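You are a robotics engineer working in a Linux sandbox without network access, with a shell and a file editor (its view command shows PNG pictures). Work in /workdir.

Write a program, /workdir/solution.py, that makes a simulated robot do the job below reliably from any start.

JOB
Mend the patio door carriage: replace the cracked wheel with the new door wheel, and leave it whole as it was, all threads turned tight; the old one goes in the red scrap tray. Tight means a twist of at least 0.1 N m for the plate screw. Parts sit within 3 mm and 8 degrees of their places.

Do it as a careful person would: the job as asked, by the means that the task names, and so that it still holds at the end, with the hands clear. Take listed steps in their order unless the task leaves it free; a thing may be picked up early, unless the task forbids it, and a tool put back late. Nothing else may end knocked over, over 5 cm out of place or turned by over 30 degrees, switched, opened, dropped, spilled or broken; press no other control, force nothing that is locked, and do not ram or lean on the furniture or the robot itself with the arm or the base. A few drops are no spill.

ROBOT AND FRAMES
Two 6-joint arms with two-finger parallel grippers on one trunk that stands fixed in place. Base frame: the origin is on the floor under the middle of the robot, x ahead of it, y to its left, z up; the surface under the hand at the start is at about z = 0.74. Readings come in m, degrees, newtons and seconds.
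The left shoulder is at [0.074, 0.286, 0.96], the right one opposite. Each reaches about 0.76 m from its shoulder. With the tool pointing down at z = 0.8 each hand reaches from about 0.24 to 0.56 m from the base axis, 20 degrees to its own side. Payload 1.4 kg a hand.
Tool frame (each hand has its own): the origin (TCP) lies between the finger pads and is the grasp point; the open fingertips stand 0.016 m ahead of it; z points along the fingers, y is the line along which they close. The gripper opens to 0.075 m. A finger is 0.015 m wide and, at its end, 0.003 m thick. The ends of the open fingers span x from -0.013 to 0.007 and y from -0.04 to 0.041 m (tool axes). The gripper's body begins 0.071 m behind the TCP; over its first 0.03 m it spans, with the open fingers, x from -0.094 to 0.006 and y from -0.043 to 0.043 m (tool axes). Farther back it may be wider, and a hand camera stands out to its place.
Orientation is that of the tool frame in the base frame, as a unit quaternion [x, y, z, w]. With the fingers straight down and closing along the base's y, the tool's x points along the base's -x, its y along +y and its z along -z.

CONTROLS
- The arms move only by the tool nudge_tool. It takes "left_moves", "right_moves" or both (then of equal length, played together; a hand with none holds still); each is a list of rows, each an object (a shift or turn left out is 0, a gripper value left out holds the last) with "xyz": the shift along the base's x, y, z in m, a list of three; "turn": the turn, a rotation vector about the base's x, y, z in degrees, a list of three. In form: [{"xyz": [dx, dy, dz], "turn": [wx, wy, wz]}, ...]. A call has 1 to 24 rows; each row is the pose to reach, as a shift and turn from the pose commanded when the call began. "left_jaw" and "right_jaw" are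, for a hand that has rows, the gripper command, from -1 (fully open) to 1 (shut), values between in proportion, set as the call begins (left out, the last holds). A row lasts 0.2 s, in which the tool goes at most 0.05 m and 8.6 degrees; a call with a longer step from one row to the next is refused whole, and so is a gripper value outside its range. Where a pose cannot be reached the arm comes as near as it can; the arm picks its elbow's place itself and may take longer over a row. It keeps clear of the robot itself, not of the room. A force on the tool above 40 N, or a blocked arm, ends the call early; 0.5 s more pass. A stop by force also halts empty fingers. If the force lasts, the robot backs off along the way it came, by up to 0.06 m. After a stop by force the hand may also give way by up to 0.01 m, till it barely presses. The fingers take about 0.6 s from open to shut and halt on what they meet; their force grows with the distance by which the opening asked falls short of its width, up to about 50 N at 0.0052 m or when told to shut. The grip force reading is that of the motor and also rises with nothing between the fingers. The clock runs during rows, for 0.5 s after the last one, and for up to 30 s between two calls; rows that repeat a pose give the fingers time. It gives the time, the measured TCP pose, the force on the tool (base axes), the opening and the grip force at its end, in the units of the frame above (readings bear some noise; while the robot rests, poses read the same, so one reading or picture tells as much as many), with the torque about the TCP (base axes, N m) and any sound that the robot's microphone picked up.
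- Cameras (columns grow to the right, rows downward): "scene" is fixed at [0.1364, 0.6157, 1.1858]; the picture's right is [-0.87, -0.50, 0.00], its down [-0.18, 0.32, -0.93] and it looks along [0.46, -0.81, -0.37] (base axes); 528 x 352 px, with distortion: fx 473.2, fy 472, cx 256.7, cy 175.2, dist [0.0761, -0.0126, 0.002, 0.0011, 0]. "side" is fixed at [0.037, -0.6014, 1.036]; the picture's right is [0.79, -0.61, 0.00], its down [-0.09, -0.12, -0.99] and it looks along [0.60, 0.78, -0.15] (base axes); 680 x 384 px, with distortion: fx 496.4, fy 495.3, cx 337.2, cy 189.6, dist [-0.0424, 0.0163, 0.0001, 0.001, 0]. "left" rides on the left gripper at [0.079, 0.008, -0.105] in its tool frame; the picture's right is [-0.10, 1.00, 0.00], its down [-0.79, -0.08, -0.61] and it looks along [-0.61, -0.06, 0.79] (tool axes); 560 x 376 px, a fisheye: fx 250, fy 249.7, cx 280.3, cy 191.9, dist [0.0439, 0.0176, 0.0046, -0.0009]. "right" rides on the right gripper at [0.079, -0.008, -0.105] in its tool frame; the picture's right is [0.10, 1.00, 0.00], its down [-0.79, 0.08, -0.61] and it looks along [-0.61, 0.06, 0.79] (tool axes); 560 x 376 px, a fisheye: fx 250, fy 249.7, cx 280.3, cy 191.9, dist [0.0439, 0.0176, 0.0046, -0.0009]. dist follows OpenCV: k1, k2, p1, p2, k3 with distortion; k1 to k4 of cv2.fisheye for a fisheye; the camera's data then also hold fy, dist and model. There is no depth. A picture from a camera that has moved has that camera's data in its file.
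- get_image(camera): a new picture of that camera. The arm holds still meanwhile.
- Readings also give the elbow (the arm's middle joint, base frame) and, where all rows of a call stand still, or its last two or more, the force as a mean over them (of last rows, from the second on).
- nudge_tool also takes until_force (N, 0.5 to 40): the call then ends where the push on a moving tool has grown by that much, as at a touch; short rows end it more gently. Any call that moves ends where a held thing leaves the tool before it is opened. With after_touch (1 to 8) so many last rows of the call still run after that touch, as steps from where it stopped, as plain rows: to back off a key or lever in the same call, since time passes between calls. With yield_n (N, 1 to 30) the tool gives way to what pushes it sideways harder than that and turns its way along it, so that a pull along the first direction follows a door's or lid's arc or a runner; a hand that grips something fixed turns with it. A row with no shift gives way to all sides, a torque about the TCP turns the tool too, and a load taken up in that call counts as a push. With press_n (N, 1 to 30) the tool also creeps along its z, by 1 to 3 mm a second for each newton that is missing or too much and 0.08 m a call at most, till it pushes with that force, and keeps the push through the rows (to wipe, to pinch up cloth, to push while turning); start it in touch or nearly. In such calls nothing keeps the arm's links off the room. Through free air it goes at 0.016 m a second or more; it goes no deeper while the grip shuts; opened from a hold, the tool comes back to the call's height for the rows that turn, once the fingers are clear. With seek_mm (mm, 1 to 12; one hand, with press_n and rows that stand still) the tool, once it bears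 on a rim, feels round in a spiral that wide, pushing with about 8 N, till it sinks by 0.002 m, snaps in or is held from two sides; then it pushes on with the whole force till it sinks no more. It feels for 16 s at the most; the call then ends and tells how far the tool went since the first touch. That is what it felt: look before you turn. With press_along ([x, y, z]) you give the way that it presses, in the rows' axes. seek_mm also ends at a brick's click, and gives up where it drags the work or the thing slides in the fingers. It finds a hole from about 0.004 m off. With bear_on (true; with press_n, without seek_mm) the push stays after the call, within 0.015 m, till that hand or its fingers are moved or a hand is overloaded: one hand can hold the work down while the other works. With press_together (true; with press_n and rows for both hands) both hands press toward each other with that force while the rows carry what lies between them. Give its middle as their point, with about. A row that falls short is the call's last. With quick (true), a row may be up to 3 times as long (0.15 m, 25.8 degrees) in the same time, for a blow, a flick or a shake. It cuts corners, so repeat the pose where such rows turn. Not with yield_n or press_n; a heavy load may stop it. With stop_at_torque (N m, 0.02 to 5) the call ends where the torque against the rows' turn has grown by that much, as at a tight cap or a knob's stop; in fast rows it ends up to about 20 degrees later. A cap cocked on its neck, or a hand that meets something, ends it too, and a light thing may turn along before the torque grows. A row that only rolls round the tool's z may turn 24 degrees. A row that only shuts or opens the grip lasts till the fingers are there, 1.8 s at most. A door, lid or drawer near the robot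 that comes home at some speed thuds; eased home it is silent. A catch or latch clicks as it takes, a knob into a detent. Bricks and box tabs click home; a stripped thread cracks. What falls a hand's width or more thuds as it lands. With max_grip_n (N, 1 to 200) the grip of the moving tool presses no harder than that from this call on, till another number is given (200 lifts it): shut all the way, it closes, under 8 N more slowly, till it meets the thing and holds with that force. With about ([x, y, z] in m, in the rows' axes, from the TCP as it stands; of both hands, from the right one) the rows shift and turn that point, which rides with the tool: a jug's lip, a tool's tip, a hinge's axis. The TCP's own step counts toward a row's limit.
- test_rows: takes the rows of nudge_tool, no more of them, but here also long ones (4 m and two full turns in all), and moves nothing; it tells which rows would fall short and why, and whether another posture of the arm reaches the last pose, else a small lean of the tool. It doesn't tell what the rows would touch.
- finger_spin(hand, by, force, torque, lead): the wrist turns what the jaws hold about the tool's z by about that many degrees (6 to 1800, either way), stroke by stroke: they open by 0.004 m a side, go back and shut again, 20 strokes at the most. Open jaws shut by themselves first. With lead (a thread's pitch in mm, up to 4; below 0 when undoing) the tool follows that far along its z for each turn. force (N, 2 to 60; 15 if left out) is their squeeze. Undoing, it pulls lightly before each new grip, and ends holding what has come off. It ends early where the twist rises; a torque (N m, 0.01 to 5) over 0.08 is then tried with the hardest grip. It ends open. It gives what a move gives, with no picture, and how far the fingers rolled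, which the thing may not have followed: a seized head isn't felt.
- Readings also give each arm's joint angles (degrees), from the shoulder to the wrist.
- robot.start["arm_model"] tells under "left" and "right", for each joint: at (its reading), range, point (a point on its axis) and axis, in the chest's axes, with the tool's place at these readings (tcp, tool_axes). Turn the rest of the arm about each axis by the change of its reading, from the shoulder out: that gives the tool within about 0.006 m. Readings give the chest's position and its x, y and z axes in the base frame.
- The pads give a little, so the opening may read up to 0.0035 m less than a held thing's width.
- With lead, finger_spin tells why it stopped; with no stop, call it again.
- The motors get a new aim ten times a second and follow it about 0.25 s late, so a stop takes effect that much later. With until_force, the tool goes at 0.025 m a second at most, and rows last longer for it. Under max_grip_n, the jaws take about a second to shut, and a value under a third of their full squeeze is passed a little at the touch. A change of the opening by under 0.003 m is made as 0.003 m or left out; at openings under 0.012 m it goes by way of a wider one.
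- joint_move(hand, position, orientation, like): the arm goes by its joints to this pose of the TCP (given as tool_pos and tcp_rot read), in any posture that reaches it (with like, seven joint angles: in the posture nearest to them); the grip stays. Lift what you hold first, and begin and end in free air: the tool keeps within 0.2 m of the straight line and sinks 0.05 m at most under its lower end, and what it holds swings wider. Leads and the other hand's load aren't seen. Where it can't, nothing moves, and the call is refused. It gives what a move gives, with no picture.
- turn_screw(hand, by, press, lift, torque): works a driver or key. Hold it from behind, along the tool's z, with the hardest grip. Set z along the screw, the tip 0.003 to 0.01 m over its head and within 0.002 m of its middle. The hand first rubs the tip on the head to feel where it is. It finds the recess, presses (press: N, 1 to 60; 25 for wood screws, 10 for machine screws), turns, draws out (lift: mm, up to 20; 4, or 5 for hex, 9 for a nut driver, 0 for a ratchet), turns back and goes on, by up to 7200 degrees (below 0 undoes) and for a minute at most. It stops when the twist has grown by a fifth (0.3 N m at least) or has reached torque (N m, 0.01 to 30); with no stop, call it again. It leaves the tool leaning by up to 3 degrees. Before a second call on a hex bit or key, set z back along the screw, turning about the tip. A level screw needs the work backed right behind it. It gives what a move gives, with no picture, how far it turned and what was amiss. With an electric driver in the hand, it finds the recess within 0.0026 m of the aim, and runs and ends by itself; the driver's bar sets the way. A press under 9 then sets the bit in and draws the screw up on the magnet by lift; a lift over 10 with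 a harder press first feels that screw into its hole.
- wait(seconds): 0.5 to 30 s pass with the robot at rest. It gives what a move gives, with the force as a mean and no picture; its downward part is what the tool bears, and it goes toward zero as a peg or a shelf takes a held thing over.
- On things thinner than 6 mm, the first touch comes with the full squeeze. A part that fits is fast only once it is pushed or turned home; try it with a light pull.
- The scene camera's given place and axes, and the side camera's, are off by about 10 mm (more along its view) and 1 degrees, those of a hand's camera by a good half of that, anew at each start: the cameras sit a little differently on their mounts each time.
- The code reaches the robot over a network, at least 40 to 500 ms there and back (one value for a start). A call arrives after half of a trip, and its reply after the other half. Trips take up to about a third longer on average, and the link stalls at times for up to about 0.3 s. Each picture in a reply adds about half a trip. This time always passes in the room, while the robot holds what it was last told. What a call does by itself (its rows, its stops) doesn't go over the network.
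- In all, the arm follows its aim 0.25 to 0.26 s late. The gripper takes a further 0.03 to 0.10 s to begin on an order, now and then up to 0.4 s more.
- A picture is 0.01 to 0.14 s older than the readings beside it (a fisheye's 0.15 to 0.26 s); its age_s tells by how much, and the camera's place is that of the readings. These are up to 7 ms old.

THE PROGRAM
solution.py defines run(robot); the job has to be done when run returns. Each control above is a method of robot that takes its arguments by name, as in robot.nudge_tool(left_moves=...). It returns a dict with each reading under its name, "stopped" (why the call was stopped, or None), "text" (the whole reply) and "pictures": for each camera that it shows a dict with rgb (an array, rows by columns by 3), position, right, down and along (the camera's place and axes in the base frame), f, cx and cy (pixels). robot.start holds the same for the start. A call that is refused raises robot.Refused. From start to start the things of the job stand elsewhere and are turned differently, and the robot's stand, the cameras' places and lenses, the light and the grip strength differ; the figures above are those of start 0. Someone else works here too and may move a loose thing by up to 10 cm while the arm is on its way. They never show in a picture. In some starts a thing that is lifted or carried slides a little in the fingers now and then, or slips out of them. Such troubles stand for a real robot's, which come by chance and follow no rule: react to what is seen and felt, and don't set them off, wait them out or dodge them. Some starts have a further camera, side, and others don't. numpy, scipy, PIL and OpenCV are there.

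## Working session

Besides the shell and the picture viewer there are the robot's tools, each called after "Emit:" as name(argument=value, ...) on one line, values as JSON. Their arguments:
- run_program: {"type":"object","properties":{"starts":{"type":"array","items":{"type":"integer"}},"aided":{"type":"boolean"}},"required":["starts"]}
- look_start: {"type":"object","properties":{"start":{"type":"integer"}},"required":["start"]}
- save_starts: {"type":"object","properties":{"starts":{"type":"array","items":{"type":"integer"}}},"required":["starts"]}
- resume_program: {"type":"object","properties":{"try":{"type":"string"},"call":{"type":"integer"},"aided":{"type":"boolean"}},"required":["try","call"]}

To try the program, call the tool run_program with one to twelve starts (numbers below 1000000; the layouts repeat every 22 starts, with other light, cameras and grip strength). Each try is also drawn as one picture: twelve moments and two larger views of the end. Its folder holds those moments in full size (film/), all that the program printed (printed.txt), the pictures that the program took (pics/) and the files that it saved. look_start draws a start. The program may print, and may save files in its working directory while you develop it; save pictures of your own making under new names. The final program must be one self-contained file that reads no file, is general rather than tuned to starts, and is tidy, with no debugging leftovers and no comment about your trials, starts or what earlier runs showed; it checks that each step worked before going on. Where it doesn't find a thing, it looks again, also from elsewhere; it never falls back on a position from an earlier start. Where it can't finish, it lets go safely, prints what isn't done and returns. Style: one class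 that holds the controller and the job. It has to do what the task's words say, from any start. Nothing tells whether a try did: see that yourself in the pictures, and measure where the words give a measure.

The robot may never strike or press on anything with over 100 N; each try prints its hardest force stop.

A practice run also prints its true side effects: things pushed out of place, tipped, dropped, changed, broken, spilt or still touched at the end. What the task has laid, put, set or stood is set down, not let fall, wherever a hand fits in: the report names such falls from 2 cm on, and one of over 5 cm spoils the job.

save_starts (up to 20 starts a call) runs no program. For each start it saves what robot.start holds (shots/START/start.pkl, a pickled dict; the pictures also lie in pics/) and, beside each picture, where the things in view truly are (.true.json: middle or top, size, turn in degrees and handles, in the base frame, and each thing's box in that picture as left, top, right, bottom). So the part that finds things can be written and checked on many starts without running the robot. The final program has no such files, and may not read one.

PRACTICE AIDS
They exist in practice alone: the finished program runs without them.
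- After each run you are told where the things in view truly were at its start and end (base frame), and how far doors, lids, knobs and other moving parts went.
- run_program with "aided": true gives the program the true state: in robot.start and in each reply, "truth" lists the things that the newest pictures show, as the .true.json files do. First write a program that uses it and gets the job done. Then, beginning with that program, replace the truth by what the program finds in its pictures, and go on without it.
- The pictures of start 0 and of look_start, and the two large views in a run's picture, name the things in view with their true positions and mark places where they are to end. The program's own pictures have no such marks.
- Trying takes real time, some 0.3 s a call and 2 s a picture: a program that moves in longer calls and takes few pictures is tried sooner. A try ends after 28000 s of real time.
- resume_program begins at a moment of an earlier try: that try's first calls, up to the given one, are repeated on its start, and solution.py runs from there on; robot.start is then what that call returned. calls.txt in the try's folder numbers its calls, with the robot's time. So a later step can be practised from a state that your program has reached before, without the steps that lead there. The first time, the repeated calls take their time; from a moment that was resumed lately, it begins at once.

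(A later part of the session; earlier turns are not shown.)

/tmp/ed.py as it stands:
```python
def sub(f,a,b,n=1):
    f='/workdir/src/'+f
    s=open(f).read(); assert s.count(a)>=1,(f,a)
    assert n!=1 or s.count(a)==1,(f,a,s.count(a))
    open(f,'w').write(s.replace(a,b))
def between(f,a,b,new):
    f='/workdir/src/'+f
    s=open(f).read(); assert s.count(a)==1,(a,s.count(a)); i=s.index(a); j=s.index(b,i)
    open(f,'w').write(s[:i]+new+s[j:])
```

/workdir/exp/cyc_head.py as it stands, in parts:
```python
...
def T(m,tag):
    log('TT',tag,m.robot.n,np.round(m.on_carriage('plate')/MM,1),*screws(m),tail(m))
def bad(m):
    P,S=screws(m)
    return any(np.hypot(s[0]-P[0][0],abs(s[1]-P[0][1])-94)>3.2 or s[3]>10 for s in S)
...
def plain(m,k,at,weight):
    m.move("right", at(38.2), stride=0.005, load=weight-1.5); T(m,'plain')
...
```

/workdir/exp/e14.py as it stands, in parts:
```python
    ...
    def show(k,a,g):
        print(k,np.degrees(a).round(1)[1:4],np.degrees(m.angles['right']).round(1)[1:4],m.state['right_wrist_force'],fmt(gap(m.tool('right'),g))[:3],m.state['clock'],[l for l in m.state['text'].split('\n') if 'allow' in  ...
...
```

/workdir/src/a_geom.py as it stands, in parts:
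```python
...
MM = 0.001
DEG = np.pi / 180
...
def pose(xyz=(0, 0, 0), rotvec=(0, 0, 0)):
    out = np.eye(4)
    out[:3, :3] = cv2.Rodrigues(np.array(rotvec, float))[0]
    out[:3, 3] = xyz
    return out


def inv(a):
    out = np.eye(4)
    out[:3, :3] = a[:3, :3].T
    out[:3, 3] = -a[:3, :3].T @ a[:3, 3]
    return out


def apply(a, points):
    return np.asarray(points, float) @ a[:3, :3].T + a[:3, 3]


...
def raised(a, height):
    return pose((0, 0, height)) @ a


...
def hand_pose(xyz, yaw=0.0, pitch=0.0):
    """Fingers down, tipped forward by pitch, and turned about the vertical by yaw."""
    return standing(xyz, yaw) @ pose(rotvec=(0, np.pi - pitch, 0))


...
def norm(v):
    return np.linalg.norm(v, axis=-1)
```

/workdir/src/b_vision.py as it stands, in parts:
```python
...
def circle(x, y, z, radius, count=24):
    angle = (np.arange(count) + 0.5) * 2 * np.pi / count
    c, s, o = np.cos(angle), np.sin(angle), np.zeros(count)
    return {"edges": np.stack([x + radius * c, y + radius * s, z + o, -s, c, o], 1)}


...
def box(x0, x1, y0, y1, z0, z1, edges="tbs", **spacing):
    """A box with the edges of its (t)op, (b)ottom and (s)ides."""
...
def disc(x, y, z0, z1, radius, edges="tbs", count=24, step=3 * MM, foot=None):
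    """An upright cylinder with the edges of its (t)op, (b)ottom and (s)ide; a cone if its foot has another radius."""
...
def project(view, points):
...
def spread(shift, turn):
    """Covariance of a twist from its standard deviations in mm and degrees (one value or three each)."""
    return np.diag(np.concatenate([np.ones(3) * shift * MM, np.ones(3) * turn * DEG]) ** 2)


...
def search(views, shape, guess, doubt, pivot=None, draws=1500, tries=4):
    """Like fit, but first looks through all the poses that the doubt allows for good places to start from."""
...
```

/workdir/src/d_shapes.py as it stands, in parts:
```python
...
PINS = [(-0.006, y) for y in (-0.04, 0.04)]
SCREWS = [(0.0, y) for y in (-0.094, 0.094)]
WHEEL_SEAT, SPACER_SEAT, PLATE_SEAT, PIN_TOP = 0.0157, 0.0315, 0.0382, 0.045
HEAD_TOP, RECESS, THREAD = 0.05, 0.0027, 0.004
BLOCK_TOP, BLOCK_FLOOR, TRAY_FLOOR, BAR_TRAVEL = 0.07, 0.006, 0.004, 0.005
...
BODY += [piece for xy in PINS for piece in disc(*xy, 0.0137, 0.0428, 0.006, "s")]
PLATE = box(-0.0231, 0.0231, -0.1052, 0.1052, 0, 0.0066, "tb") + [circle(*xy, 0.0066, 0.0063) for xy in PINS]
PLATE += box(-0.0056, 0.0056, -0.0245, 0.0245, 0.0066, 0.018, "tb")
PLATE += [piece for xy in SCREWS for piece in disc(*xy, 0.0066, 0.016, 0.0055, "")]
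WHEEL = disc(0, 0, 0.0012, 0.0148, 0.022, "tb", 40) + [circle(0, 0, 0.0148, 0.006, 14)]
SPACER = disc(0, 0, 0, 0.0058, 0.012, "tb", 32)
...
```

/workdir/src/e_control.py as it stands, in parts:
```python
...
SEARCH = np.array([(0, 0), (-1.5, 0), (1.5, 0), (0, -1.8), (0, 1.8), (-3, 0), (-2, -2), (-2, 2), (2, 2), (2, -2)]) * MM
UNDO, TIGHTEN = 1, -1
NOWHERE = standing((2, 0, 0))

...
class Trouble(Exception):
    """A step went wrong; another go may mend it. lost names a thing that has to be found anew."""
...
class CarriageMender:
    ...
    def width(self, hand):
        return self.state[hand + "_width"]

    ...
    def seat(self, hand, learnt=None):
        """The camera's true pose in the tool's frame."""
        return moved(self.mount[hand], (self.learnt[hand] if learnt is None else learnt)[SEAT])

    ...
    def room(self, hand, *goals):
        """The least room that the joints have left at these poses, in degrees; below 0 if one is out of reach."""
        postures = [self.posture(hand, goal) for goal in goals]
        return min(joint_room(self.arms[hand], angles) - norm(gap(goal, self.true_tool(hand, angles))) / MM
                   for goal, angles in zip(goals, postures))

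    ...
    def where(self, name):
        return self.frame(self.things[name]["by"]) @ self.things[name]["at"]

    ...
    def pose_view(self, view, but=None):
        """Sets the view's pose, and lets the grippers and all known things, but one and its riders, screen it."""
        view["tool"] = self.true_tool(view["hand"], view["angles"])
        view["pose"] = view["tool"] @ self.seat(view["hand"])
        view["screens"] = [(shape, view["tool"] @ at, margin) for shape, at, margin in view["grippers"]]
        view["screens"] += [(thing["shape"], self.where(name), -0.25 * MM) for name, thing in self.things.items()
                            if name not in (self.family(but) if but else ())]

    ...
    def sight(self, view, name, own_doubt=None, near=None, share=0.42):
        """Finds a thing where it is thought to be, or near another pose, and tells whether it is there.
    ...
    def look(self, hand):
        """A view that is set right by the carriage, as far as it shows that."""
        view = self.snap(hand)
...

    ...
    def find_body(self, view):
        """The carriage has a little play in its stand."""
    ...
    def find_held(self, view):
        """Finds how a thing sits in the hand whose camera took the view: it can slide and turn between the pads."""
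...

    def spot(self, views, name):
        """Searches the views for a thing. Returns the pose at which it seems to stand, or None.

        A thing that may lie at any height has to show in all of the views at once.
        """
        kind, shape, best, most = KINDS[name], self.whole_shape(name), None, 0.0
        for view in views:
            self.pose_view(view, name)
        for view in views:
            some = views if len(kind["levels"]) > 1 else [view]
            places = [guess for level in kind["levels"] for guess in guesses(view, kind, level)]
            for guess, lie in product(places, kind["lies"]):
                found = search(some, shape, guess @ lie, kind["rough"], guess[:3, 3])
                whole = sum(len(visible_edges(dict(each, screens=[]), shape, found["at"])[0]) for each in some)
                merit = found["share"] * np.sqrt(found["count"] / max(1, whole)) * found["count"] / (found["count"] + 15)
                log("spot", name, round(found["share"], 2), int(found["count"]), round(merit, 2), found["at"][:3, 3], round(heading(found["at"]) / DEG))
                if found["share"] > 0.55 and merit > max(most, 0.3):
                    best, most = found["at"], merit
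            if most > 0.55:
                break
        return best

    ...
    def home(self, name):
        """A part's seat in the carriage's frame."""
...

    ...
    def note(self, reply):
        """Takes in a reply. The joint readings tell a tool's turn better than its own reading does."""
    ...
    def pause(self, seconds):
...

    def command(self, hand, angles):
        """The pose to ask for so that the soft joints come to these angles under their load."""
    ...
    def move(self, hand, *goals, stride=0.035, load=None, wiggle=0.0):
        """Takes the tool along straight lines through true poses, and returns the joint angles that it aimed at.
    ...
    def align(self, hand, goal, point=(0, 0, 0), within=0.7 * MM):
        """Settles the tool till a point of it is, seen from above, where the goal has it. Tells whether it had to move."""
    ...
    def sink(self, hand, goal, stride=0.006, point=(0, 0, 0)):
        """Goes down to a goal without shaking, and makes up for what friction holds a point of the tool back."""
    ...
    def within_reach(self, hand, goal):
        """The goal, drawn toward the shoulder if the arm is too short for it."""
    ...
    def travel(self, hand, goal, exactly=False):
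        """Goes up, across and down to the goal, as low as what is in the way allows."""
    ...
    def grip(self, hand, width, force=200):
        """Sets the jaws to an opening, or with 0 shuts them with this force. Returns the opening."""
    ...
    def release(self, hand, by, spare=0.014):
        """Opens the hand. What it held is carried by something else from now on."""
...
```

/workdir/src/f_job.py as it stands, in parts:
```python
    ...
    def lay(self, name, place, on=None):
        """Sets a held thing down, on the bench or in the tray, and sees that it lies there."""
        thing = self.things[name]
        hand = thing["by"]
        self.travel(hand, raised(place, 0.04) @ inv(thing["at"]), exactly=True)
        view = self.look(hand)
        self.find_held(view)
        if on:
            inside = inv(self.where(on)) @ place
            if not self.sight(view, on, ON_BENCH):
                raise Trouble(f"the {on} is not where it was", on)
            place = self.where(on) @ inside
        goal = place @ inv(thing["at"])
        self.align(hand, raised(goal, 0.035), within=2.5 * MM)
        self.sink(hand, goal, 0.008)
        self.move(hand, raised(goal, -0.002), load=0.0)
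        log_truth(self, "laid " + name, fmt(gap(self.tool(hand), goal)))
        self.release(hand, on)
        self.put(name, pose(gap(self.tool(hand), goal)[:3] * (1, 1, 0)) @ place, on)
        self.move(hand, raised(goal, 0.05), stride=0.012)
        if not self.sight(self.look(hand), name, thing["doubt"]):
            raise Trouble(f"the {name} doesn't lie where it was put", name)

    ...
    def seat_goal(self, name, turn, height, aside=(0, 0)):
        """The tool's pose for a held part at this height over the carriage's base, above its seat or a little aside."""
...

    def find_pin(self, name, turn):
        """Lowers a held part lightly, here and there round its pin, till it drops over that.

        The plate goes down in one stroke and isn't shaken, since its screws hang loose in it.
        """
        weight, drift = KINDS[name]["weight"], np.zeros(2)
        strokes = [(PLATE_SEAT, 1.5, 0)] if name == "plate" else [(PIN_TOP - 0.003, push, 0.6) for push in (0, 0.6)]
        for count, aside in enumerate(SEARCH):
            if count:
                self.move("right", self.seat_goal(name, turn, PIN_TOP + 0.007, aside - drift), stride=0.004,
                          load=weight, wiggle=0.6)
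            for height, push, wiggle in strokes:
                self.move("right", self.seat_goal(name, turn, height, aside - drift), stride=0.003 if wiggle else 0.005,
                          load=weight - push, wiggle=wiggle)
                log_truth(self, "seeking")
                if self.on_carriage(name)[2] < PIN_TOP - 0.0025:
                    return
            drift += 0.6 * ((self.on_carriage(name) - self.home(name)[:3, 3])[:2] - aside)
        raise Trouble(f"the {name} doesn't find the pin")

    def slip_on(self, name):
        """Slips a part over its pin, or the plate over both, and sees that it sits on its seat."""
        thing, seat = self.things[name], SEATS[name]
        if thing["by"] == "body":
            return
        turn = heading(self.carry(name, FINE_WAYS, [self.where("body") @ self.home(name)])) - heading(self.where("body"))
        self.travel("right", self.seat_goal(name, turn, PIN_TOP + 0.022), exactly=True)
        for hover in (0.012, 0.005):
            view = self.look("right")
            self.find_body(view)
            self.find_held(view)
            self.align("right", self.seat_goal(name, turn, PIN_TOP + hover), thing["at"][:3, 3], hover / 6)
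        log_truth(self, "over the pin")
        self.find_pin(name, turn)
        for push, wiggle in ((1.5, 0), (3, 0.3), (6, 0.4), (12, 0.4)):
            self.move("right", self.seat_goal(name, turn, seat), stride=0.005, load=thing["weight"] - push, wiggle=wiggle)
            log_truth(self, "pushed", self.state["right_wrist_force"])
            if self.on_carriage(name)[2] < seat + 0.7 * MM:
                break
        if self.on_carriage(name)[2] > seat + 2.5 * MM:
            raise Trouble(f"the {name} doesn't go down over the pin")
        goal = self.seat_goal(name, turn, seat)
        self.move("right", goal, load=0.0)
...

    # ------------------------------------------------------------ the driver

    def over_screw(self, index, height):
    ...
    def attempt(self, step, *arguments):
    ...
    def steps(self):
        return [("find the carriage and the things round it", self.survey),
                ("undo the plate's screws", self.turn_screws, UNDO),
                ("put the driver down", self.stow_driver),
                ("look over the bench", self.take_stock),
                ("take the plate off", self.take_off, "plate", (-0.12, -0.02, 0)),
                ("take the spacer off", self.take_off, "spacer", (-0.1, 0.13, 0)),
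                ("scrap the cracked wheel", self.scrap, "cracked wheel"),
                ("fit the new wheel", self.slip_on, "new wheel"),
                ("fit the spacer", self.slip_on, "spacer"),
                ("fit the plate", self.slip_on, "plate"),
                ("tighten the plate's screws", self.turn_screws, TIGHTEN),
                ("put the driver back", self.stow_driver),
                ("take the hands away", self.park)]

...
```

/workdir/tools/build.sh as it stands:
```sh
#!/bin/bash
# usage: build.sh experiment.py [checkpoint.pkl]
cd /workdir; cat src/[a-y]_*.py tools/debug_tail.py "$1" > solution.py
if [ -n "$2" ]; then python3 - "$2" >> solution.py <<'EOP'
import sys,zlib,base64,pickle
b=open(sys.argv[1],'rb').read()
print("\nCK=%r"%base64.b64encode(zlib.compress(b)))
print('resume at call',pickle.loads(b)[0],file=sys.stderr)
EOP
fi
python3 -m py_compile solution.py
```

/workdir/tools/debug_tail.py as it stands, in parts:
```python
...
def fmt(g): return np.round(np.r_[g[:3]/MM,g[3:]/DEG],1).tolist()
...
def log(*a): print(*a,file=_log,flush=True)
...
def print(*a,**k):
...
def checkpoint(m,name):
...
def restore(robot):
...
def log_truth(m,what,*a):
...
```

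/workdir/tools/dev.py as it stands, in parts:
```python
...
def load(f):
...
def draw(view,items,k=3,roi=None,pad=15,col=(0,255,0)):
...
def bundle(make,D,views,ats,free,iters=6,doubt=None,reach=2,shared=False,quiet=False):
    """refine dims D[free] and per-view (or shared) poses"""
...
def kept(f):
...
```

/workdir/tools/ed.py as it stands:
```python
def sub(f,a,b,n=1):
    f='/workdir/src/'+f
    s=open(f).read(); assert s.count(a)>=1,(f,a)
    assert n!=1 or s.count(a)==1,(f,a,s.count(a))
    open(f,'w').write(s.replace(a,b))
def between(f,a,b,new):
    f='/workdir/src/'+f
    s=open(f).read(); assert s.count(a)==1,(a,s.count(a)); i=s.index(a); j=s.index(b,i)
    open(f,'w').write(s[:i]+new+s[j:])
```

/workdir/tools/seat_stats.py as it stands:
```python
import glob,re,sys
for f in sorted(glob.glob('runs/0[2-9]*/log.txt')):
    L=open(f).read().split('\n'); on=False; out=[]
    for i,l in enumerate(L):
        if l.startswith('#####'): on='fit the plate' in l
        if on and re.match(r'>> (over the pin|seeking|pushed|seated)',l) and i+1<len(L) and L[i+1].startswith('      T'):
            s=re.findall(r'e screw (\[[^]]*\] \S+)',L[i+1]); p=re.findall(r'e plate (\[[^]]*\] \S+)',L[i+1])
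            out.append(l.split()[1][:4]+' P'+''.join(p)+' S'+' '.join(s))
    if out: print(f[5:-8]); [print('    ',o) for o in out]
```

```bash
cd /workdir && cat > /tmp/t.py <<'EOF'
import glob,re,numpy as np,collections
D=collections.defaultdict(list)
for f in sorted(glob.glob('runs/0[2-9]*/log.txt')):
    L=open(f).read().split('\n'); step=None
    if not any(l.startswith('##### 0') for l in L): continue
    for i,l in enumerate(L):
        if l.startswith('#####'): step=l.split()[1]
        m=re.match(r'>> (at the plate|lifted plate|laid plate|over the pin|at the spacer)',l)
        if m and i+1<len(L) and L[i+1].startswith('      T') and (step in('4','9') or 'spacer' in m[1]):
            s=[eval(x) for x in re.findall(r'e screw (\[[^]]*\])',L[i+1])]; p=[eval(x) for x in re.findall(r'e plate (\[[^]]*\])',L[i+1])]
            if len(s)==2 and p: D[step,m[1]].append((np.mean(s,0)-p[0]).tolist()+[abs(s[0][1]-s[1][1])-188])
for k,v in D.items():
    v=np.array(v); v=v[np.abs(v[:,:2]).max(1)<3]; print(k,len(v),v.mean(0).round(2),v.std(0).round(2))
print(sorted(map(tuple,np.array(D['9','over the pin'])[:,:2].tolist())))
EOF
python3 /tmp/t.py
```

```text
('6', 'at the spacer') 17 [ 1.15  0.76 -1.   -0.24] [0.23 0.46 0.   0.73]
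('9', 'at the spacer') 17 [ 1.09  0.47 -1.   -0.59] [0.19 0.61 0.   1.14]
('9', 'over the pin') 37 [ 0.85  0.68 -4.08 -0.27] [0.42 0.58 2.41 0.79]
('4', 'at the plate') 25 [-0.14  0.   -2.    0.  ] [0.33 0.   0.   0.  ]
('4', 'lifted plate') 25 [ 0.3   0.18 -5.92 -0.04] [0.53 0.51 0.27 0.2 ]
('4', 'laid plate') 24 [ 0.98  0.75 -1.    0.  ] [0.34 0.52 0.   0.  ]
('5', 'at the spacer') 24 [ 1.02  0.9  -1.   -0.04] [0.39 0.54 0.   0.2 ]
('8', 'at the spacer') 22 [ 1.02  0.89 -1.   -0.05] [0.41 0.56 0.   0.21]
('9', 'at the plate') 25 [ 0.92  0.82 -1.   -0.04] [0.56 0.65 0.   0.2 ]
('9', 'lifted plate') 24 [ 0.65  0.52 -6.15 -0.12] [0.44 0.6  0.31 0.6 ]
[(-0.5, 0.5), (0.0, 0.0), (0.0, 1.0), (0.5, 0.0), (0.5, 0.0), (0.5, 0.5), (0.5, 0.5), (0.5, 1.0), (0.5, 1.0), (0.5, 1.0), (0.5, 1.0), (1.0, -0.5), (1.0, -0.5), (1.0, -0.5), (1.0, 0.0), (1.0, 0.0), (1.0, 0.0), (1.0, 0.0), (1.0, 0.5), (1.0, 0.5), (1.0, 1.0), (1.0, 1.0), (1.0, 1.0), (1.0, 1.0), (1.0, 1.0), (1.0, 1.0), (1.0, 1.0), (1.0, 1.0), (1.0, 1.0), (1.0, 1.0), (1.0, 1.5), (1.0, 1.5), (1.0, 2.0), (1.5, 1.0), (1.5, 1.0), (1.5, 1.0), (1.5, 1.0)]
```

```bash
cd /workdir && cat > /tmp/p.py <<'EOF'
exec(open('tools/ed.py').read())
sub('f_job.py','''    def find_pin(self, name, turn):''','''    def find_pin(self, name, turn, aim):''')
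sub('f_job.py','''enumerate(SEARCH):''','''enumerate(SEARCH + aim):''')
sub('f_job.py','''        self.travel("right", self.seat_goal(name, turn, PIN_TOP + 0.022), exactly=True)
''','''        aim = -HANG if name == "plate" else np.zeros(2)
        self.travel("right", self.seat_goal(name, turn, PIN_TOP + 0.022), exactly=True)
''')
sub('f_job.py','''self.seat_goal(name, turn, PIN_TOP + hover), thing''','''self.seat_goal(name, turn, PIN_TOP + hover, aim), thing''')
sub('f_job.py','''        self.find_pin(name, turn)
''','''        self.find_pin(name, turn, aim)
''')
sub('e_control.py','''UNDO, TIGHTEN = 1, -1
''','''# How far off the middles of their holes the loose screws hang once the plate has lain on the bench.
HANG = np.array([0.7, 0.7]) * MM
UNDO, TIGHTEN = 1, -1
''')
EOF
python3 /tmp/p.py; sed -n 1,12p exp/cyc_head.py > exp/e30.py; sed -i '/^def to_hover/,$d' exp/e30.py; cat >> exp/e30.py <<'EOF'
def run(robot):
    m=restore(robot); st=m.steps()
    try:
        for k in range(40):
            log('##### 9 fit the plate',k); m.attempt(*st[9][1:])
            for _ in range(12):
                if not bad(m): break
                T(m,'bad'); m.pause(5)
            else: log('SUM fatal',k); break
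            checkpoint(m,'c%d'%k)
            m.used_spots=[]; log('##### 4 off'); m.attempt(*st[4][1:])
    except Exception: print(traceback.format_exc()[-600:])
EOF
tools/build.sh exp/e30.py runs/058_start47/ck_09.pkl
```

```text
resume at call 291
```

Emit:
resume_program(try="runs/058_start47", call=291, aided=true)

```text
start 47: the program ran to its end; ended at 1721 s after 539 calls; force stops 0; side effects: none; picture: runs/060_start47/film.png
truly, at the start (base frame, m): door wheel middle [0.582, 0.0, 0.748], turned -44.0 degrees; door wheel middle [0.484, -0.14, 0.764], turned -90.0 degrees; side plate middle [0.49, -0.1, 0.788], turned -90.0 degrees; plate screw middle [0.49, -0.006, 0.782], turned -90.0 degrees; plate screw middle [0.49, -0.194, 0.782], turned -90.0 degrees; cracked wheel middle [0.484, -0.06, 0.764], turned -90.0 degrees; red scrap tray top [0.509, 0.137, 0.744], turned 22.0 degrees; carriage body middle [0.49, -0.1, 0.767], turned -90.0 degrees; scrap tray middle [0.509, 0.137, 0.754], turned -68.0 degrees; electric cross screwdriver middle [0.63, -0.349, 0.899], turned -68.0 degrees; way bar (green end pushed in: it drives in; red: o middle [0.626, -0.35, 0.848], slid to 0.005 (shut -0.005, open 0.005); electric cross screwdriver shaft middle [0.631, -0.348, 0.795], turned to -0.0 degrees (shut 0.0, open 360.0); tool block middle [0.631, -0.348, 0.775], turned -68.0 degrees
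truly, at the end (base frame, m): door wheel middle [0.484, -0.061, 0.764], turned -60.0 degrees; door wheel middle [0.484, -0.141, 0.764], turned -88.0 degrees; side plate middle [0.49, -0.1, 0.788], turned -90.0 degrees; plate screw middle [0.498, -0.01, 0.787], turned 108.0 degrees; plate screw middle [0.49, -0.194, 0.786], turned -44.0 degrees; cracked wheel middle [0.505, 0.137, 0.752], turned -128.0 degrees; red scrap tray top [0.509, 0.137, 0.744], turned 22.0 degrees; carriage body middle [0.49, -0.1, 0.767], turned -90.0 degrees; scrap tray middle [0.509, 0.137, 0.754], turned -68.0 degrees; way bar (green end pushed in: it drives in; red: o middle [0.637, -0.346, 0.848], slid to -0.005 (shut -0.005, open 0.005); electric cross screwdriver shaft middle [0.631, -0.348, 0.795], turned to 10530.8 degrees (shut 0.0, open 360.0); electric cross screwdriver middle [0.633, -0.347, 0.899], turned -68.0 degrees; tool block middle [0.631, -0.348, 0.775], turned -68.0 degrees; leaflet middle [0.821, -0.148, 0.873], turned -83.0 degrees
truly, parts that move: way bar (green end pushed in: it drives in; red: o slides from -5 (shut) to 5 (open) mm: 5 at the start, -5 to 5 on the way, -5 at the end; electric cross screwdriver shaft turns from 0 (shut) to 360 (open) degrees: -0 at the start, -0 to 10530.8 on the way, 10530.8 at the end
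```

```bash
cd /workdir; python3 tools/seat_stats.py | awk '/^0/{on=($0 ~ /^060/)} on' | awk '/over/{printf "\n"} {printf "%s |", $0}' | sed 's/  */ /g; s/S\[0, 94, 46\] 0 \[0, -94, 46\] 0/ok/g; s/, /,/g' | cut -c1-260; grep "^SUM\|^TT\|PRINT" runs/060_start47/log.txt
```

```text
060_start47 |
 over P[0,-1,58] 0 S[1,94,51] 0 [1,-94,52] 0 | seek P[-1,-1,48] 0 ok | push P[-1,-1,48] 0 ok | seat P[0,-1,48] 0 ok |
 over P[0,-2,58] 0 S[1,93,52] 0 [1,-95,53] 0 | seek P[0,-1,48] 0 ok | push P[0,-1,48] 0 ok | push P[0,-1,48] 0 ok | push P[0,-1,48] 0 ok | push P[0,-1,48] 0 ok | seat P[0,-1,48] 0 ok |
 over P[-1,-1,60] 0 S[1,94,54] 0 [0,-93,54] 0 | seek P[-1,-1,48] 0 ok | push P[-1,-1,48] 0 ok | seat P[-1,-1,48] 0 ok |
 over P[0,-1,59] 0 S[0,92,53] 0 [0,-96,54] 0 | seek P[-1,-1,48] 0 ok | push P[-1,-1,48] 0 ok | seat P[-1,-1,48] 0 ok |
 over P[-1,-1,59] 0 S[-1,94,52] 0 [0,-94,53] 0 | seek P[-1,-1,48] 0 ok | push P[-1,-1,48] 0 ok | push P[0,0,48] 0 ok | seat P[0,0,48] 0 ok |
 over P[-1,-1,60] 0 S[0,94,54] 0 [0,-94,54] 0 | seek P[-1,-1,48] 0 ok | push P[-1,-1,48] 0 ok | seat P[-1,-1,48] 0 ok |
 over P[-1,-1,58] 0 S[0,94,52] 0 [0,-94,52] 0 | seek P[0,-1,48] 0 ok | push P[0,-1,48] 0 ok | seat P[0,-1,48] 0 ok |
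 over P[-1,-1,59] 0 S[0,94,52] 0 [0,-94,53] 0 | seek P[-1,0,48] 0 ok | push P[-1,0,48] 0 ok | push P[0,0,48] 0 ok | seat P[0,0,48] 0 ok |
 over P[-1,-1,59] 0 S[0,94,53] 0 [0,-94,53] 0 | seek P[-1,-1,48] 0 ok | push P[-1,-1,48] 0 ok | seat P[-1,-1,48] 0 ok |
 over P[-1,-2,58] 0 S[-1,92,52] 0 [-1,-96,53] 0 | seek P[-1,-1,48] 0 ok | push P[-1,-1,48] 0 ok | seat P[-1,-1,48] 0 ok |
 over P[-1,-1,60] 0 S[0,94,54] 0 [0,-94,54] 0 | seek P[-1,-1,48] 0 ok | push P[-1,-1,48] 0 ok | seat P[-1,-1,48] 0 ok |
 over P[-1,-1,58] 0 S[-1,92,52] 0 [-1,-95,52] 0 | seek P[-1,-1,48] 0 ok | push P[-1,-1,48] 0 ok | seat P[-1,-1,48] 0 ok |
 over P[0,-2,60] 0 S[1,92,54] 0 [0,-96,54] 0 | seek P[0,0,51] 1 S[4,90,47] 1 [0,-94,46] 0 | push P[0,0,50] 1 S[5,90,47] 3 [0,-94,46] 0 | push P[0,0,50] 1 S[5,90,47] 1 [0,-94,46] 0 | push P[0,-1,49] 1 S[5,90,47] 1 [0,-94,46] 0 | push P[0,-1,48] 0 S[5,90,47] 2 [
TT bad 818 [ 0.   0.  38.2] [[0, 0, 48, 0]] [[8, 90, 47, 3], [0, -94, 46, 0]] 
TT bad 819 [ 0.   0.  38.2] [[0, 0, 48, 0]] [[8, 90, 47, 3], [0, -94, 46, 0]] 
TT bad 820 [ 0.   0.  38.2] [[0, 0, 48, 0]] [[8, 90, 47, 3], [0, -94, 46, 0]] 
TT bad 821 [ 0.   0.  38.2] [[0, 0, 48, 0]] [[8, 90, 47, 3], [0, -94, 46, 0]] 
TT bad 822 [ 0.   0.  38.2] [[0, 0, 48, 0]] [[8, 90, 47, 3], [0, -94, 46, 0]] 
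TT bad 823 [ 0.   0.  38.2] [[0, 0, 48, 0]] [[8, 90, 47, 3], [0, -94, 46, 0]] 
TT bad 824 [ 0.   0.  38.2] [[0, 0, 48, 0]] [[8, 90, 47, 3], [0, -94, 46, 0]] 
TT bad 825 [ 0.   0.  38.2] [[0, 0, 48, 0]] [[8, 90, 47, 3], [0, -94, 46, 0]] 
TT bad 826 [ 0.   0.  38.2] [[0, 0, 48, 0]] [[8, 90, 47, 3], [0, -94, 46, 0]] 
TT bad 827 [ 0.   0.  38.2] [[0, 0, 48, 0]] [[8, 90, 47, 3], [0, -94, 46, 0]] 
TT bad 828 [ 0.   0.  38.2] [[0, 0, 48, 0]] [[8, 90, 47, 3], [0, -94, 46, 0]] 
TT bad 829 [ 0.   0.  38.2] [[0, 0, 48, 0]] [[8, 90, 47, 3], [0, -94, 46, 0]] 
SUM fatal 12
```

```bash
cd /workdir && cat > tools/heads.py <<'EOF'
exec(open('tools/dev.py').read())
import re
def hover_views(run):
    L=open(f'runs/{run}/log.txt').read().split('\n'); out=[]; last=None; on=False
    for i,l in enumerate(L):
        if l.startswith('#####'): on='fit the plate' in l
        if l.startswith('snap right'): last=l.split()[2]
        if on and l.startswith('>> over the pin') and L[i+1].startswith('      T'):
            s=[eval(x) for x in re.findall(r'e screw (\[[^]]*\])',L[i+1])]; p=[eval(x) for x in re.findall(r'e plate (\[[^]]*\])',L[i+1])]
            if len(s)==2 and p: out.append((f'runs/{run}/{last}.pkl',np.array(sorted(s,key=lambda a:a[1]))-p[0]))
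    return out
def prepared(f):
    v,m=kept(f); m.sight(v,'stand'); m.find_body(v); m.find_held(v); return v,m
def log(*a): pass
EOF
cat > /tmp/t.py <<'EOF'
exec(open('tools/heads.py').read())
ims=[]
for run in ['058_start%d'%s for s in (44,45,47,48,51,53)]:
    f,tr=hover_views(run)[0]; v,m=prepared(f)
    for i,xy in enumerate(SCREWS):
        at=m.where('plate')@pose((*xy,0.0066)); c=project(v,apply(at,[(0,0,0.003)]))[0].astype(int)
        ims.append(draw(v,[([circle(0,0,0,0.0052,12)],at)],k=7,roi=(c[0]-18,c[1]-18,c[0]+18,c[1]+18)))
        cv2.putText(ims[-1],str((tr[i,:2]-np.array(xy)/MM).astype(int)),(4,16),0,0.5,(0,0,255),1)
cv2.imwrite('/tmp/a.png',np.vstack([np.hstack(ims[i:i+4]) for i in range(0,12,4)]))
EOF
python3 /tmp/t.py
```

```text
(no output)
```

View /tmp/a.png

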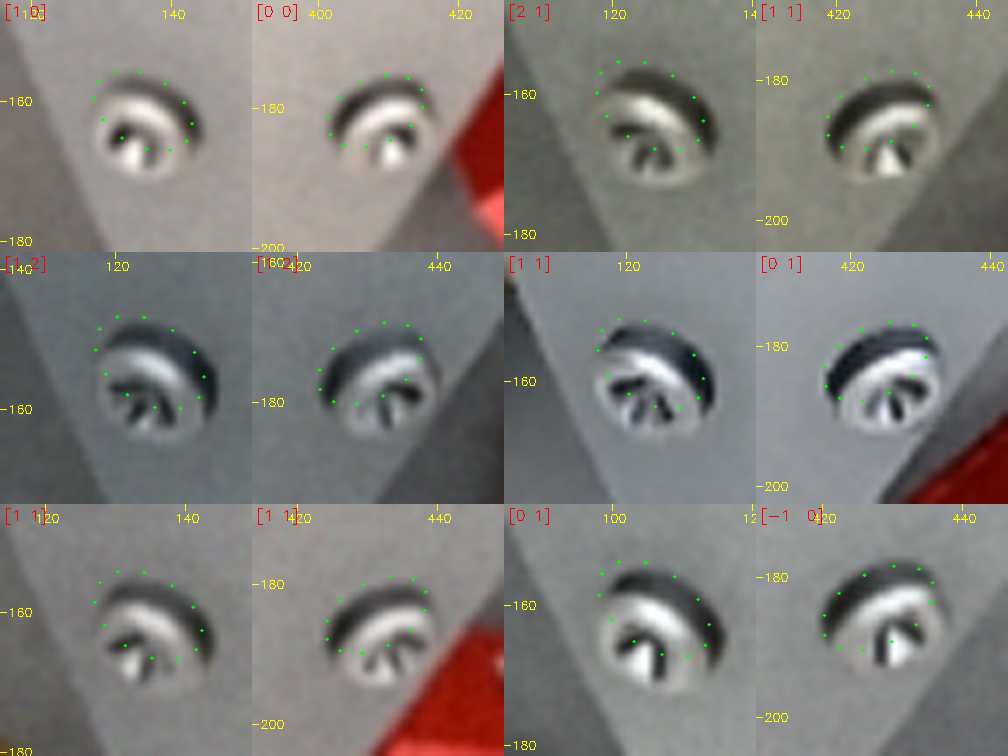

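```bash
cd /workdir && cat > /tmp/t.py <<'EOF'
exec(open('tools/heads.py').read())
data=[]
for run in ['058_start%d'%s for s in range(44,55)]+['060_start47']+[os.path.basename(d) for d in glob.glob('runs/039_*')]:
    for f,tr in hover_views(run):
        try: v,m=prepared(f)
        except Exception as e: print(f,e); continue
        m.pose_view(v,'plate'); data.append((v,m.where('plate'),tr))
pickle.dump(data,open('/tmp/heads.pkl','wb'))
V=[v for v,a,t in data for i in (0,1)]; A=[a@pose((*(t[i,:2]*MM),0.0066)) for v,a,t in data for i in (0,1)]
D,ats=bundle(lambda D:disc(0,0,0,D['h'],D['r'],'tb',20),{'h':.0028,'r':.0052},V,A,['h','r'],8,spread((1,1,.01),.01),1.5)
EOF
python3 /tmp/t.py; cat > /tmp/t2.py <<'EOF'
exec(open('tools/heads.py').read())
data=pickle.load(open('/tmp/heads.pkl','rb'))
for h,r in ((.0028,.0052),(.003,.0055),(.0025,.0053)):
  H=disc(0,0,0,h,r,'tb',20); E=[];S=[];M=[];TT=[]
  for v,a,t in data:
    for i in (0,1):
        at=a@pose((*SCREWS[i],0.0066)); f=search([v],H,at,spread((1,1,.01),.01),draws=200)
        o=apply(inv(a),f['at'][:3,3])[:2]/MM; E.append(o-t[i,:2]); S.append((f['share'],f['count'])); M.append(o-np.array(SCREWS[i])/MM); TT.append(t[i,:2]-np.array(SCREWS[i])/MM)
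  E=np.array(E); print(h,r,len(E),E[0::2].mean(0),E[1::2].mean(0),E[0::2].std(0),E[1::2].std(0),np.percentile(S,[0,10,50],axis=0).T)
print(np.round(np.hstack([np.array(M).reshape(-1,4),np.array(TT).reshape(-1,4)]),1))
EOF
python3 /tmp/t2.py
```

```text
rms 0.224 h=3.08(0.05) r=5.33(0.03)
0.0028 0.0052 66 [-0.0102 -0.2613] [-0.0501 -0.0251] [0.4355 0.4349] [0.426  0.4106] [[ 0.5771  0.6097  0.676 ]
 [18.4687 19.5097 21.6334]]
0.003 0.0055 66 [ 0.1183 -0.3975] [0.0533 0.1813] [0.4425 0.4201] [0.4403 0.3917] [[ 0.5906  0.6344  0.695 ]
 [18.899  20.3019 22.1739]]
0.0025 0.0053 66 [ 0.1481 -0.4473] [0.0314 0.0927] [0.4383 0.4682] [0.4413 0.4131] [[ 0.5261  0.5554  0.6119]
 [16.8364 17.7731 19.5796]]
[[ 0.8  0.5  0.3  0.9  1.   0.   0.   0. ]
 [ 1.3  0.6  1.3  0.8  2.   1.   1.   1. ]
 [ 1.1  0.2  1.1  0.1  0.   1.   1.   0. ]
 [ 1.2  0.6  0.6  1.1  1.   2.   1.   2. ]
 [ 1.1  0.3  0.8  0.9  1.   1.   0.   1. ]
 [ 0.9  0.6  0.9  0.4  1.   1.   1.   0. ]
 [ 1.2  0.5  0.9  1.3  1.   1.   1.   2. ]
 [ 1.1  0.4  1.2  1.   1.   1.   1.   1. ]
 [ 0.4 -0.5  0.3  0.9  1.  -1.   1.   0. ]
 [ 1.2  0.6 -0.4  0.   0.   1.  -1.   0. ]
 [ 0.8  0.5  1.   0.7  1.   2.   1.   1. ]
 [ 1.1  0.5  0.7  1.1  1.   1.   1.   1. ]
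 [ 1.1  0.5  1.   1.2  1.   1.   1.   1. ]
 [ 1.   0.9  1.   1.   1.   2.   2.   1. ]
 [ 0.9 -0.4 -0.1  0.   0.  -1.   0.  -1. ]
 [ 0.9  0.6  0.9  1.   1.   1.   0.   1. ]
 [ 1.   0.9  1.   1.   1.   1.   1.   1. ]
 [ 1.   0.7  1.   1.2  1.   1.   1.   1. ]
 [ 0.9  0.4  0.6  1.   1.   1.   1.   1. ]
 [ 1.2  0.7  0.7  1.   1.   1.   1.   1. ]
 [ 0.  -0.3  0.9 -0.1  0.   0.   0.   0. ]
 [ 1.2  0.7  1.   1.   1.   1.   1.   1. ]
 [ 0.2 -0.3  0.  -0.1  0.   0.   0.  -1. ]
 [ 0.4 -0.3  1.  -0.1  0.   0.   1.   0. ]
 [ 1.   0.6  1.1  0.8  1.   1.   0.   1. ]
 [ 1.1 -0.2  1.   0.2  0.   1.   1.   0. ]
 [ 0.6  0.5  0.7  0.8  0.   1.   1.   1. ]
 [-0.1 -0.6  0.8  0.4  0.   0.   1.   0. ]
 [ 1.1  0.5  1.   1.1  1.   1.   1.   1. ]
 [ 0.7  0.2  0.7  0.8  0.   1.   1.   1. ]
 [ 1.   0.4  0.9  0.4  1.   0.   1.   0. ]
 [ 0.7 -0.4  0.7  0.4  1.   0.   1.   0. ]
 [-0.2 -0.6  0.2 -0.2  0.   0.   0.   0. ]]
```

```bash
cd /workdir && cat > /tmp/p.py <<'EOF'
exec(open('tools/ed.py').read())
sub('e_control.py','''# How far off the middles of their holes the loose screws hang once the plate has lain on the bench.
HANG = np.array([0.7, 0.7]) * MM
''','')
sub('f_job.py','''        aim = -HANG if name == "plate" else np.zeros(2)
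''','')
sub('f_job.py','''            self.find_held(view)
            self.align("right", self.seat_goal(name, turn, PIN_TOP + hover, aim)''','''            self.find_held(view)
            aim = -np.mean(self.screws_aside(view, 0, 1), 0) if name == "plate" else np.zeros(2)
            self.align("right", self.seat_goal(name, turn, PIN_TOP + hover, aim)''')
sub('f_job.py','''        """Slips a part over its pin, or the plate over both, and sees that it sits on its seat."""''','''        """Slips a part over its pin, or the plate over both with its screws over their threads, and sees that it sits."""''')
sub('e_control.py','''    def spot(self, views, name):''','''    def screws_aside(self, view, rise, doubt):
        """How far each screw's head, so high over the plate, is off the middle of its hole; 0 if it doesn't show."""
        self.pose_view(view, "plate")
        holes = [self.where("plate") @ pose((*xy, PLATE_THICK + rise)) for xy in SCREWS]
        fits = [search([view], HEAD, hole, spread(doubt * np.array([1, 0.5, 0.01]), 0.01)) for hole in holes]
        log("heads", [(round(each["share"], 2), fmt(each["step"])[:2]) for each in fits])
        return [(inv(hole) @ found["at"])[:2, 3] * (found["share"] > 0.5) for hole, found in zip(holes, fits)]

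    def spot(self, views, name):''')
sub('d_shapes.py','''HEAD_TOP, RECESS, THREAD = 0.05, 0.0027, 0.004''','''PLATE_THICK, HEAD_TOP, RECESS, THREAD = 0.0066, 0.05, 0.0027, 0.004''')
sub('d_shapes.py','''PLATE = box(-0.0231, 0.0231, -0.1052, 0.1052, 0, 0.0066, "tb") + [circle(*xy, 0.0066, 0.0063) for xy in PINS]
PLATE += box(-0.0056, 0.0056, -0.0245, 0.0245, 0.0066, 0.018, "tb")
PLATE += [piece for xy in SCREWS for piece in disc(*xy, 0.0066, 0.016, 0.0055, "")]
''','''PLATE = box(-0.0231, 0.0231, -0.1052, 0.1052, 0, PLATE_THICK, "tb") + [circle(*xy, PLATE_THICK, 0.0063) for xy in PINS]
PLATE += box(-0.0056, 0.0056, -0.0245, 0.0245, PLATE_THICK, 0.018, "tb")
PLATE += [piece for xy in SCREWS for piece in disc(*xy, PLATE_THICK, 0.016, 0.0055, "")]
HEAD = disc(0, 0, 0, 0.0031, 0.0053, "tb", 20)
''')
sub('f_job.py','''    # ------------------------------------------------------------ the driver
''','''    def right_screws(self):
        """Sees that both screws stand over their threads. One that has caught beside its hole is drawn over by its head."""
        def goal(xy, pitch):
            tips = self.where("plate") @ hand_pose((*xy, PLATE_THICK + 0.0025), 0, pitch * DEG)
            return tips @ pose((0, 0, -0.016))

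        self.travel("right", self.within_reach("right", goal((0, 0), 15) @ pose((0, 0, -0.055))))
        asides = self.screws_aside(self.look("right"), THREAD, 7)
        hole, aside = max(zip(SCREWS, asides), key=lambda each: norm(each[1]))
        if norm(aside) > 2.5 * MM:
            pitch = max(range(10, 41, 5), key=lambda each: min(self.room("right", goal(hole + aside, each)), 4))
            self.grip("right", 0.035)
            self.travel("right", raised(goal(hole + aside, pitch), 0.012), exactly=True)
            self.sink("right", goal(hole + aside, pitch))
            log_truth(self, "at the screw")
            self.grip("right", 0, 8)
            log_truth(self, "pinched the screw", self.width("right"))
            self.move("right", goal(hole, pitch), stride=0.004, wiggle=0.4)
            log_truth(self, "drew the screw")
            self.grip("right", 0.025)
            log_truth(self, "let go")
            raise Trouble("a screw stood beside its hole")

    # ------------------------------------------------------------ the driver
''')
sub('f_job.py','''                ("tighten the plate's screws"''','''                ("set the screws over their threads", self.right_screws),
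                ("tighten the plate's screws"''')
EOF
python3 /tmp/p.py; cat > exp/e31.py <<'EOF'
def run(robot):
    m=restore(robot); m.note(robot.start); m.sent['right']=m.command('right',m.angles['right']); m.robot.n=817
    try: m.attempt(m.right_screws)
    except Exception: print(traceback.format_exc()[-600:])
    log_truth(m,'end')
EOF
tools/build.sh exp/e31.py runs/060_start47/ck_c11.pkl
```

```text
resume at call 773
```

Emit:
resume_program(try="runs/060_start47", call=818, aided=true)

```text
start 47: the program ran to its end; ended at 1653 s after 2 calls; force stops 0; side effects: none; picture: runs/061_start47/film.png
truly, at the start (base frame, m): door wheel middle [0.582, 0.0, 0.748], turned -44.0 degrees; door wheel middle [0.484, -0.14, 0.764], turned -90.0 degrees; side plate middle [0.49, -0.1, 0.788], turned -90.0 degrees; plate screw middle [0.49, -0.006, 0.782], turned -90.0 degrees; plate screw middle [0.49, -0.194, 0.782], turned -90.0 degrees; cracked wheel middle [0.484, -0.06, 0.764], turned -90.0 degrees; red scrap tray top [0.509, 0.137, 0.744], turned 22.0 degrees; carriage body middle [0.49, -0.1, 0.767], turned -90.0 degrees; scrap tray middle [0.509, 0.137, 0.754], turned -68.0 degrees; electric cross screwdriver middle [0.63, -0.349, 0.899], turned -68.0 degrees; way bar (green end pushed in: it drives in; red: o middle [0.626, -0.35, 0.848], slid to 0.005 (shut -0.005, open 0.005); electric cross screwdriver shaft middle [0.631, -0.348, 0.795], turned to -0.0 degrees (shut 0.0, open 360.0); tool block middle [0.631, -0.348, 0.775], turned -68.0 degrees
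truly, at the end (base frame, m): door wheel middle [0.484, -0.061, 0.764], turned -60.0 degrees; spacer ring middle [0.483, -0.061, 0.775], turned -92.0 degrees; door wheel middle [0.484, -0.141, 0.764], turned -88.0 degrees; spacer ring middle [0.484, -0.141, 0.775], turned -88.0 degrees; side plate middle [0.49, -0.1, 0.788], turned -90.0 degrees; plate screw middle [0.49, -0.006, 0.786], turned 31.0 degrees; plate screw middle [0.49, -0.194, 0.786], turned -27.0 degrees; cracked wheel middle [0.505, 0.137, 0.752], turned -128.0 degrees; red scrap tray top [0.509, 0.137, 0.744], turned 22.0 degrees; carriage body middle [0.49, -0.1, 0.767], turned -90.0 degrees; scrap tray middle [0.509, 0.137, 0.754], turned -68.0 degrees; way bar (green end pushed in: it drives in; red: o middle [0.637, -0.346, 0.848], slid to -0.005 (shut -0.005, open 0.005); electric cross screwdriver middle [0.633, -0.347, 0.899], turned -68.0 degrees; electric cross screwdriver shaft middle [0.631, -0.348, 0.795], turned to 10530.8 degrees (shut 0.0, open 360.0); tool block middle [0.631, -0.348, 0.775], turned -68.0 degrees; leaflet middle [0.821, -0.148, 0.873], turned -83.0 degrees
truly, parts that move: way bar (green end pushed in: it drives in; red: o slides from -5 (shut) to 5 (open) mm: 5 at the start, -5 to 5 on the way, -5 at the end; electric cross screwdriver shaft turns from 0 (shut) to 360 (open) degrees: -0 at the start, -0 to 10530.8 on the way, 10530.8 at the end
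```

```bash
cd /workdir; grep -v "play\|snap" runs/061_start47/log.txt | sed -E 's/^ +T .*(e plate[^|]*\|[^|]*\|[^|]*)\|.*/      \1/' | cut -c1-200 | head -80
```

```text
travel right [ 0.4667 -0.1058  0.8559] lift 0 least 43 3
sight right stand 0.76 557 [-0.7, 0.8, 0.6, -0.0, 0.3, 0.1] 4.7
heads [(0.61, [0.0, 0.1]), (0.57, [0.5, 0.1])]
>> end  
      e plate [0, 0, 48] 0 | e screw [0, 94, 46] 0 | e screw [0, -94, 46] 0 
```

```bash
cd /workdir && cat exp/cyc_head.py > exp/e32.py; cat >> exp/e32.py <<'EOF'
def run(robot):
    m=restore(robot); m.note(robot.start); m.sent['right']=m.command('right',m.angles['right']); m.robot.n=318
    name='plate'; weight=2.7; at=lambda h:m.seat_goal(name,m.turn,h*MM)
    T(m,'start')
    m.move("right", at(43), stride=0.004, load=weight+1); m.pause(2); T(m,'lifted')
    plain(m,0,at,weight); goal=at(38.2)
    m.move("right", goal, load=0.0); m.release('right','body',0.012); m.things[name]['at']=m.home(name); T(m,'released')
    m.move("right", raised(goal, 0.05), stride=0.008); T(m,'up')
    try: m.attempt(m.right_screws)
    except Exception: print(traceback.format_exc()[-600:])
    log_truth(m,'end')
EOF
tools/build.sh exp/e32.py runs/041_start40/ck_hover.pkl
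cat > tools/last.sh <<'EOF'
d=$(ls -d /workdir/runs/* | tail -1); echo $d
grep -v "play\|snap\|align\|  sink" $d/log.txt | sed -E 's/^ +T .*(e plate[^|]*\|[^|]*\|[^|]*)\|.*/      \1/' | cut -c1-200 | head -${1:-80}
EOF
chmod +x tools/last.sh
```

```text
resume at call 252
```

Emit:
resume_program(try="runs/055_start40", call=318, aided=true)

```text
start 40: the program ran to its end; ended at 1026 s after 100 calls; force stops 0; side effects: none; picture: runs/062_start40/film.png
truly, at the start (base frame, m): door wheel middle [0.374, -0.301, 0.748], turned 32.0 degrees; door wheel middle [0.484, -0.19, 0.764], turned -90.0 degrees; side plate middle [0.49, -0.15, 0.788], turned -90.0 degrees; plate screw middle [0.49, -0.056, 0.782], turned -90.0 degrees; plate screw middle [0.49, -0.244, 0.782], turned -90.0 degrees; cracked wheel middle [0.484, -0.11, 0.764], turned -90.0 degrees; red scrap tray top [0.621, -0.002, 0.744], turned -3.0 degrees; electric cross screwdriver middle [0.597, -0.351, 0.899], turned -83.0 degrees; carriage body middle [0.49, -0.15, 0.767], turned -90.0 degrees; way bar (green end pushed in: it drives in; red: o middle [0.593, -0.352, 0.848], slid to 0.005 (shut -0.005, open 0.005); electric cross screwdriver shaft middle [0.598, -0.351, 0.795], turned to -0.0 degrees (shut 0.0, open 360.0); tool block middle [0.598, -0.351, 0.775], turned -83.0 degrees; scrap tray middle [0.621, -0.002, 0.754], turned -93.0 degrees
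truly, at the end (base frame, m): door wheel middle [0.484, -0.11, 0.764], turned 40.0 degrees; door wheel middle [0.484, -0.19, 0.764], turned -89.0 degrees; side plate middle [0.491, -0.149, 0.788], turned -90.0 degrees; plate screw middle [0.49, -0.056, 0.786], turned 61.0 degrees; plate screw middle [0.5, -0.243, 0.79], turned 114.0 degrees; cracked wheel middle [0.622, -0.002, 0.752], turned -73.0 degrees; red scrap tray top [0.621, -0.002, 0.744], turned -3.0 degrees; carriage body middle [0.49, -0.15, 0.767], turned -90.0 degrees; scrap tray middle [0.621, -0.002, 0.754], turned -93.0 degrees; way bar (green end pushed in: it drives in; red: o middle [0.605, -0.351, 0.848], slid to -0.005 (shut -0.005, open 0.005); electric cross screwdriver middle [0.601, -0.351, 0.899], turned -83.0 degrees; electric cross screwdriver shaft middle [0.599, -0.351, 0.795], turned to 12046.2 degrees (shut 0.0, open 360.0); tool block middle [0.599, -0.351, 0.775], turned -82.0 degrees; leaflet middle [0.806, -0.099, 0.873], turned -92.0 degrees
truly, parts that move: way bar (green end pushed in: it drives in; red: o slides from -5 (shut) to 5 (open) mm: 5 at the start, -5 to 5 on the way, -5 at the end; electric cross screwdriver shaft turns from 0 (shut) to 360 (open) degrees: -0 at the start, -0 to 12046.2 on the way, 12046.2 at the end
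Trying again: a screw stood beside its hole.
Trying again: a screw stood beside its hole.
Trying again: a screw stood beside its hole.
Trying again: a screw stood beside its hole.
Trying again: a screw stood beside its hole.
Trying again: a screw stood beside its hole.
Trying again: a screw stood beside its hole.
Trying again: a screw stood beside its hole.
Trying again: a screw stood beside its hole.
```

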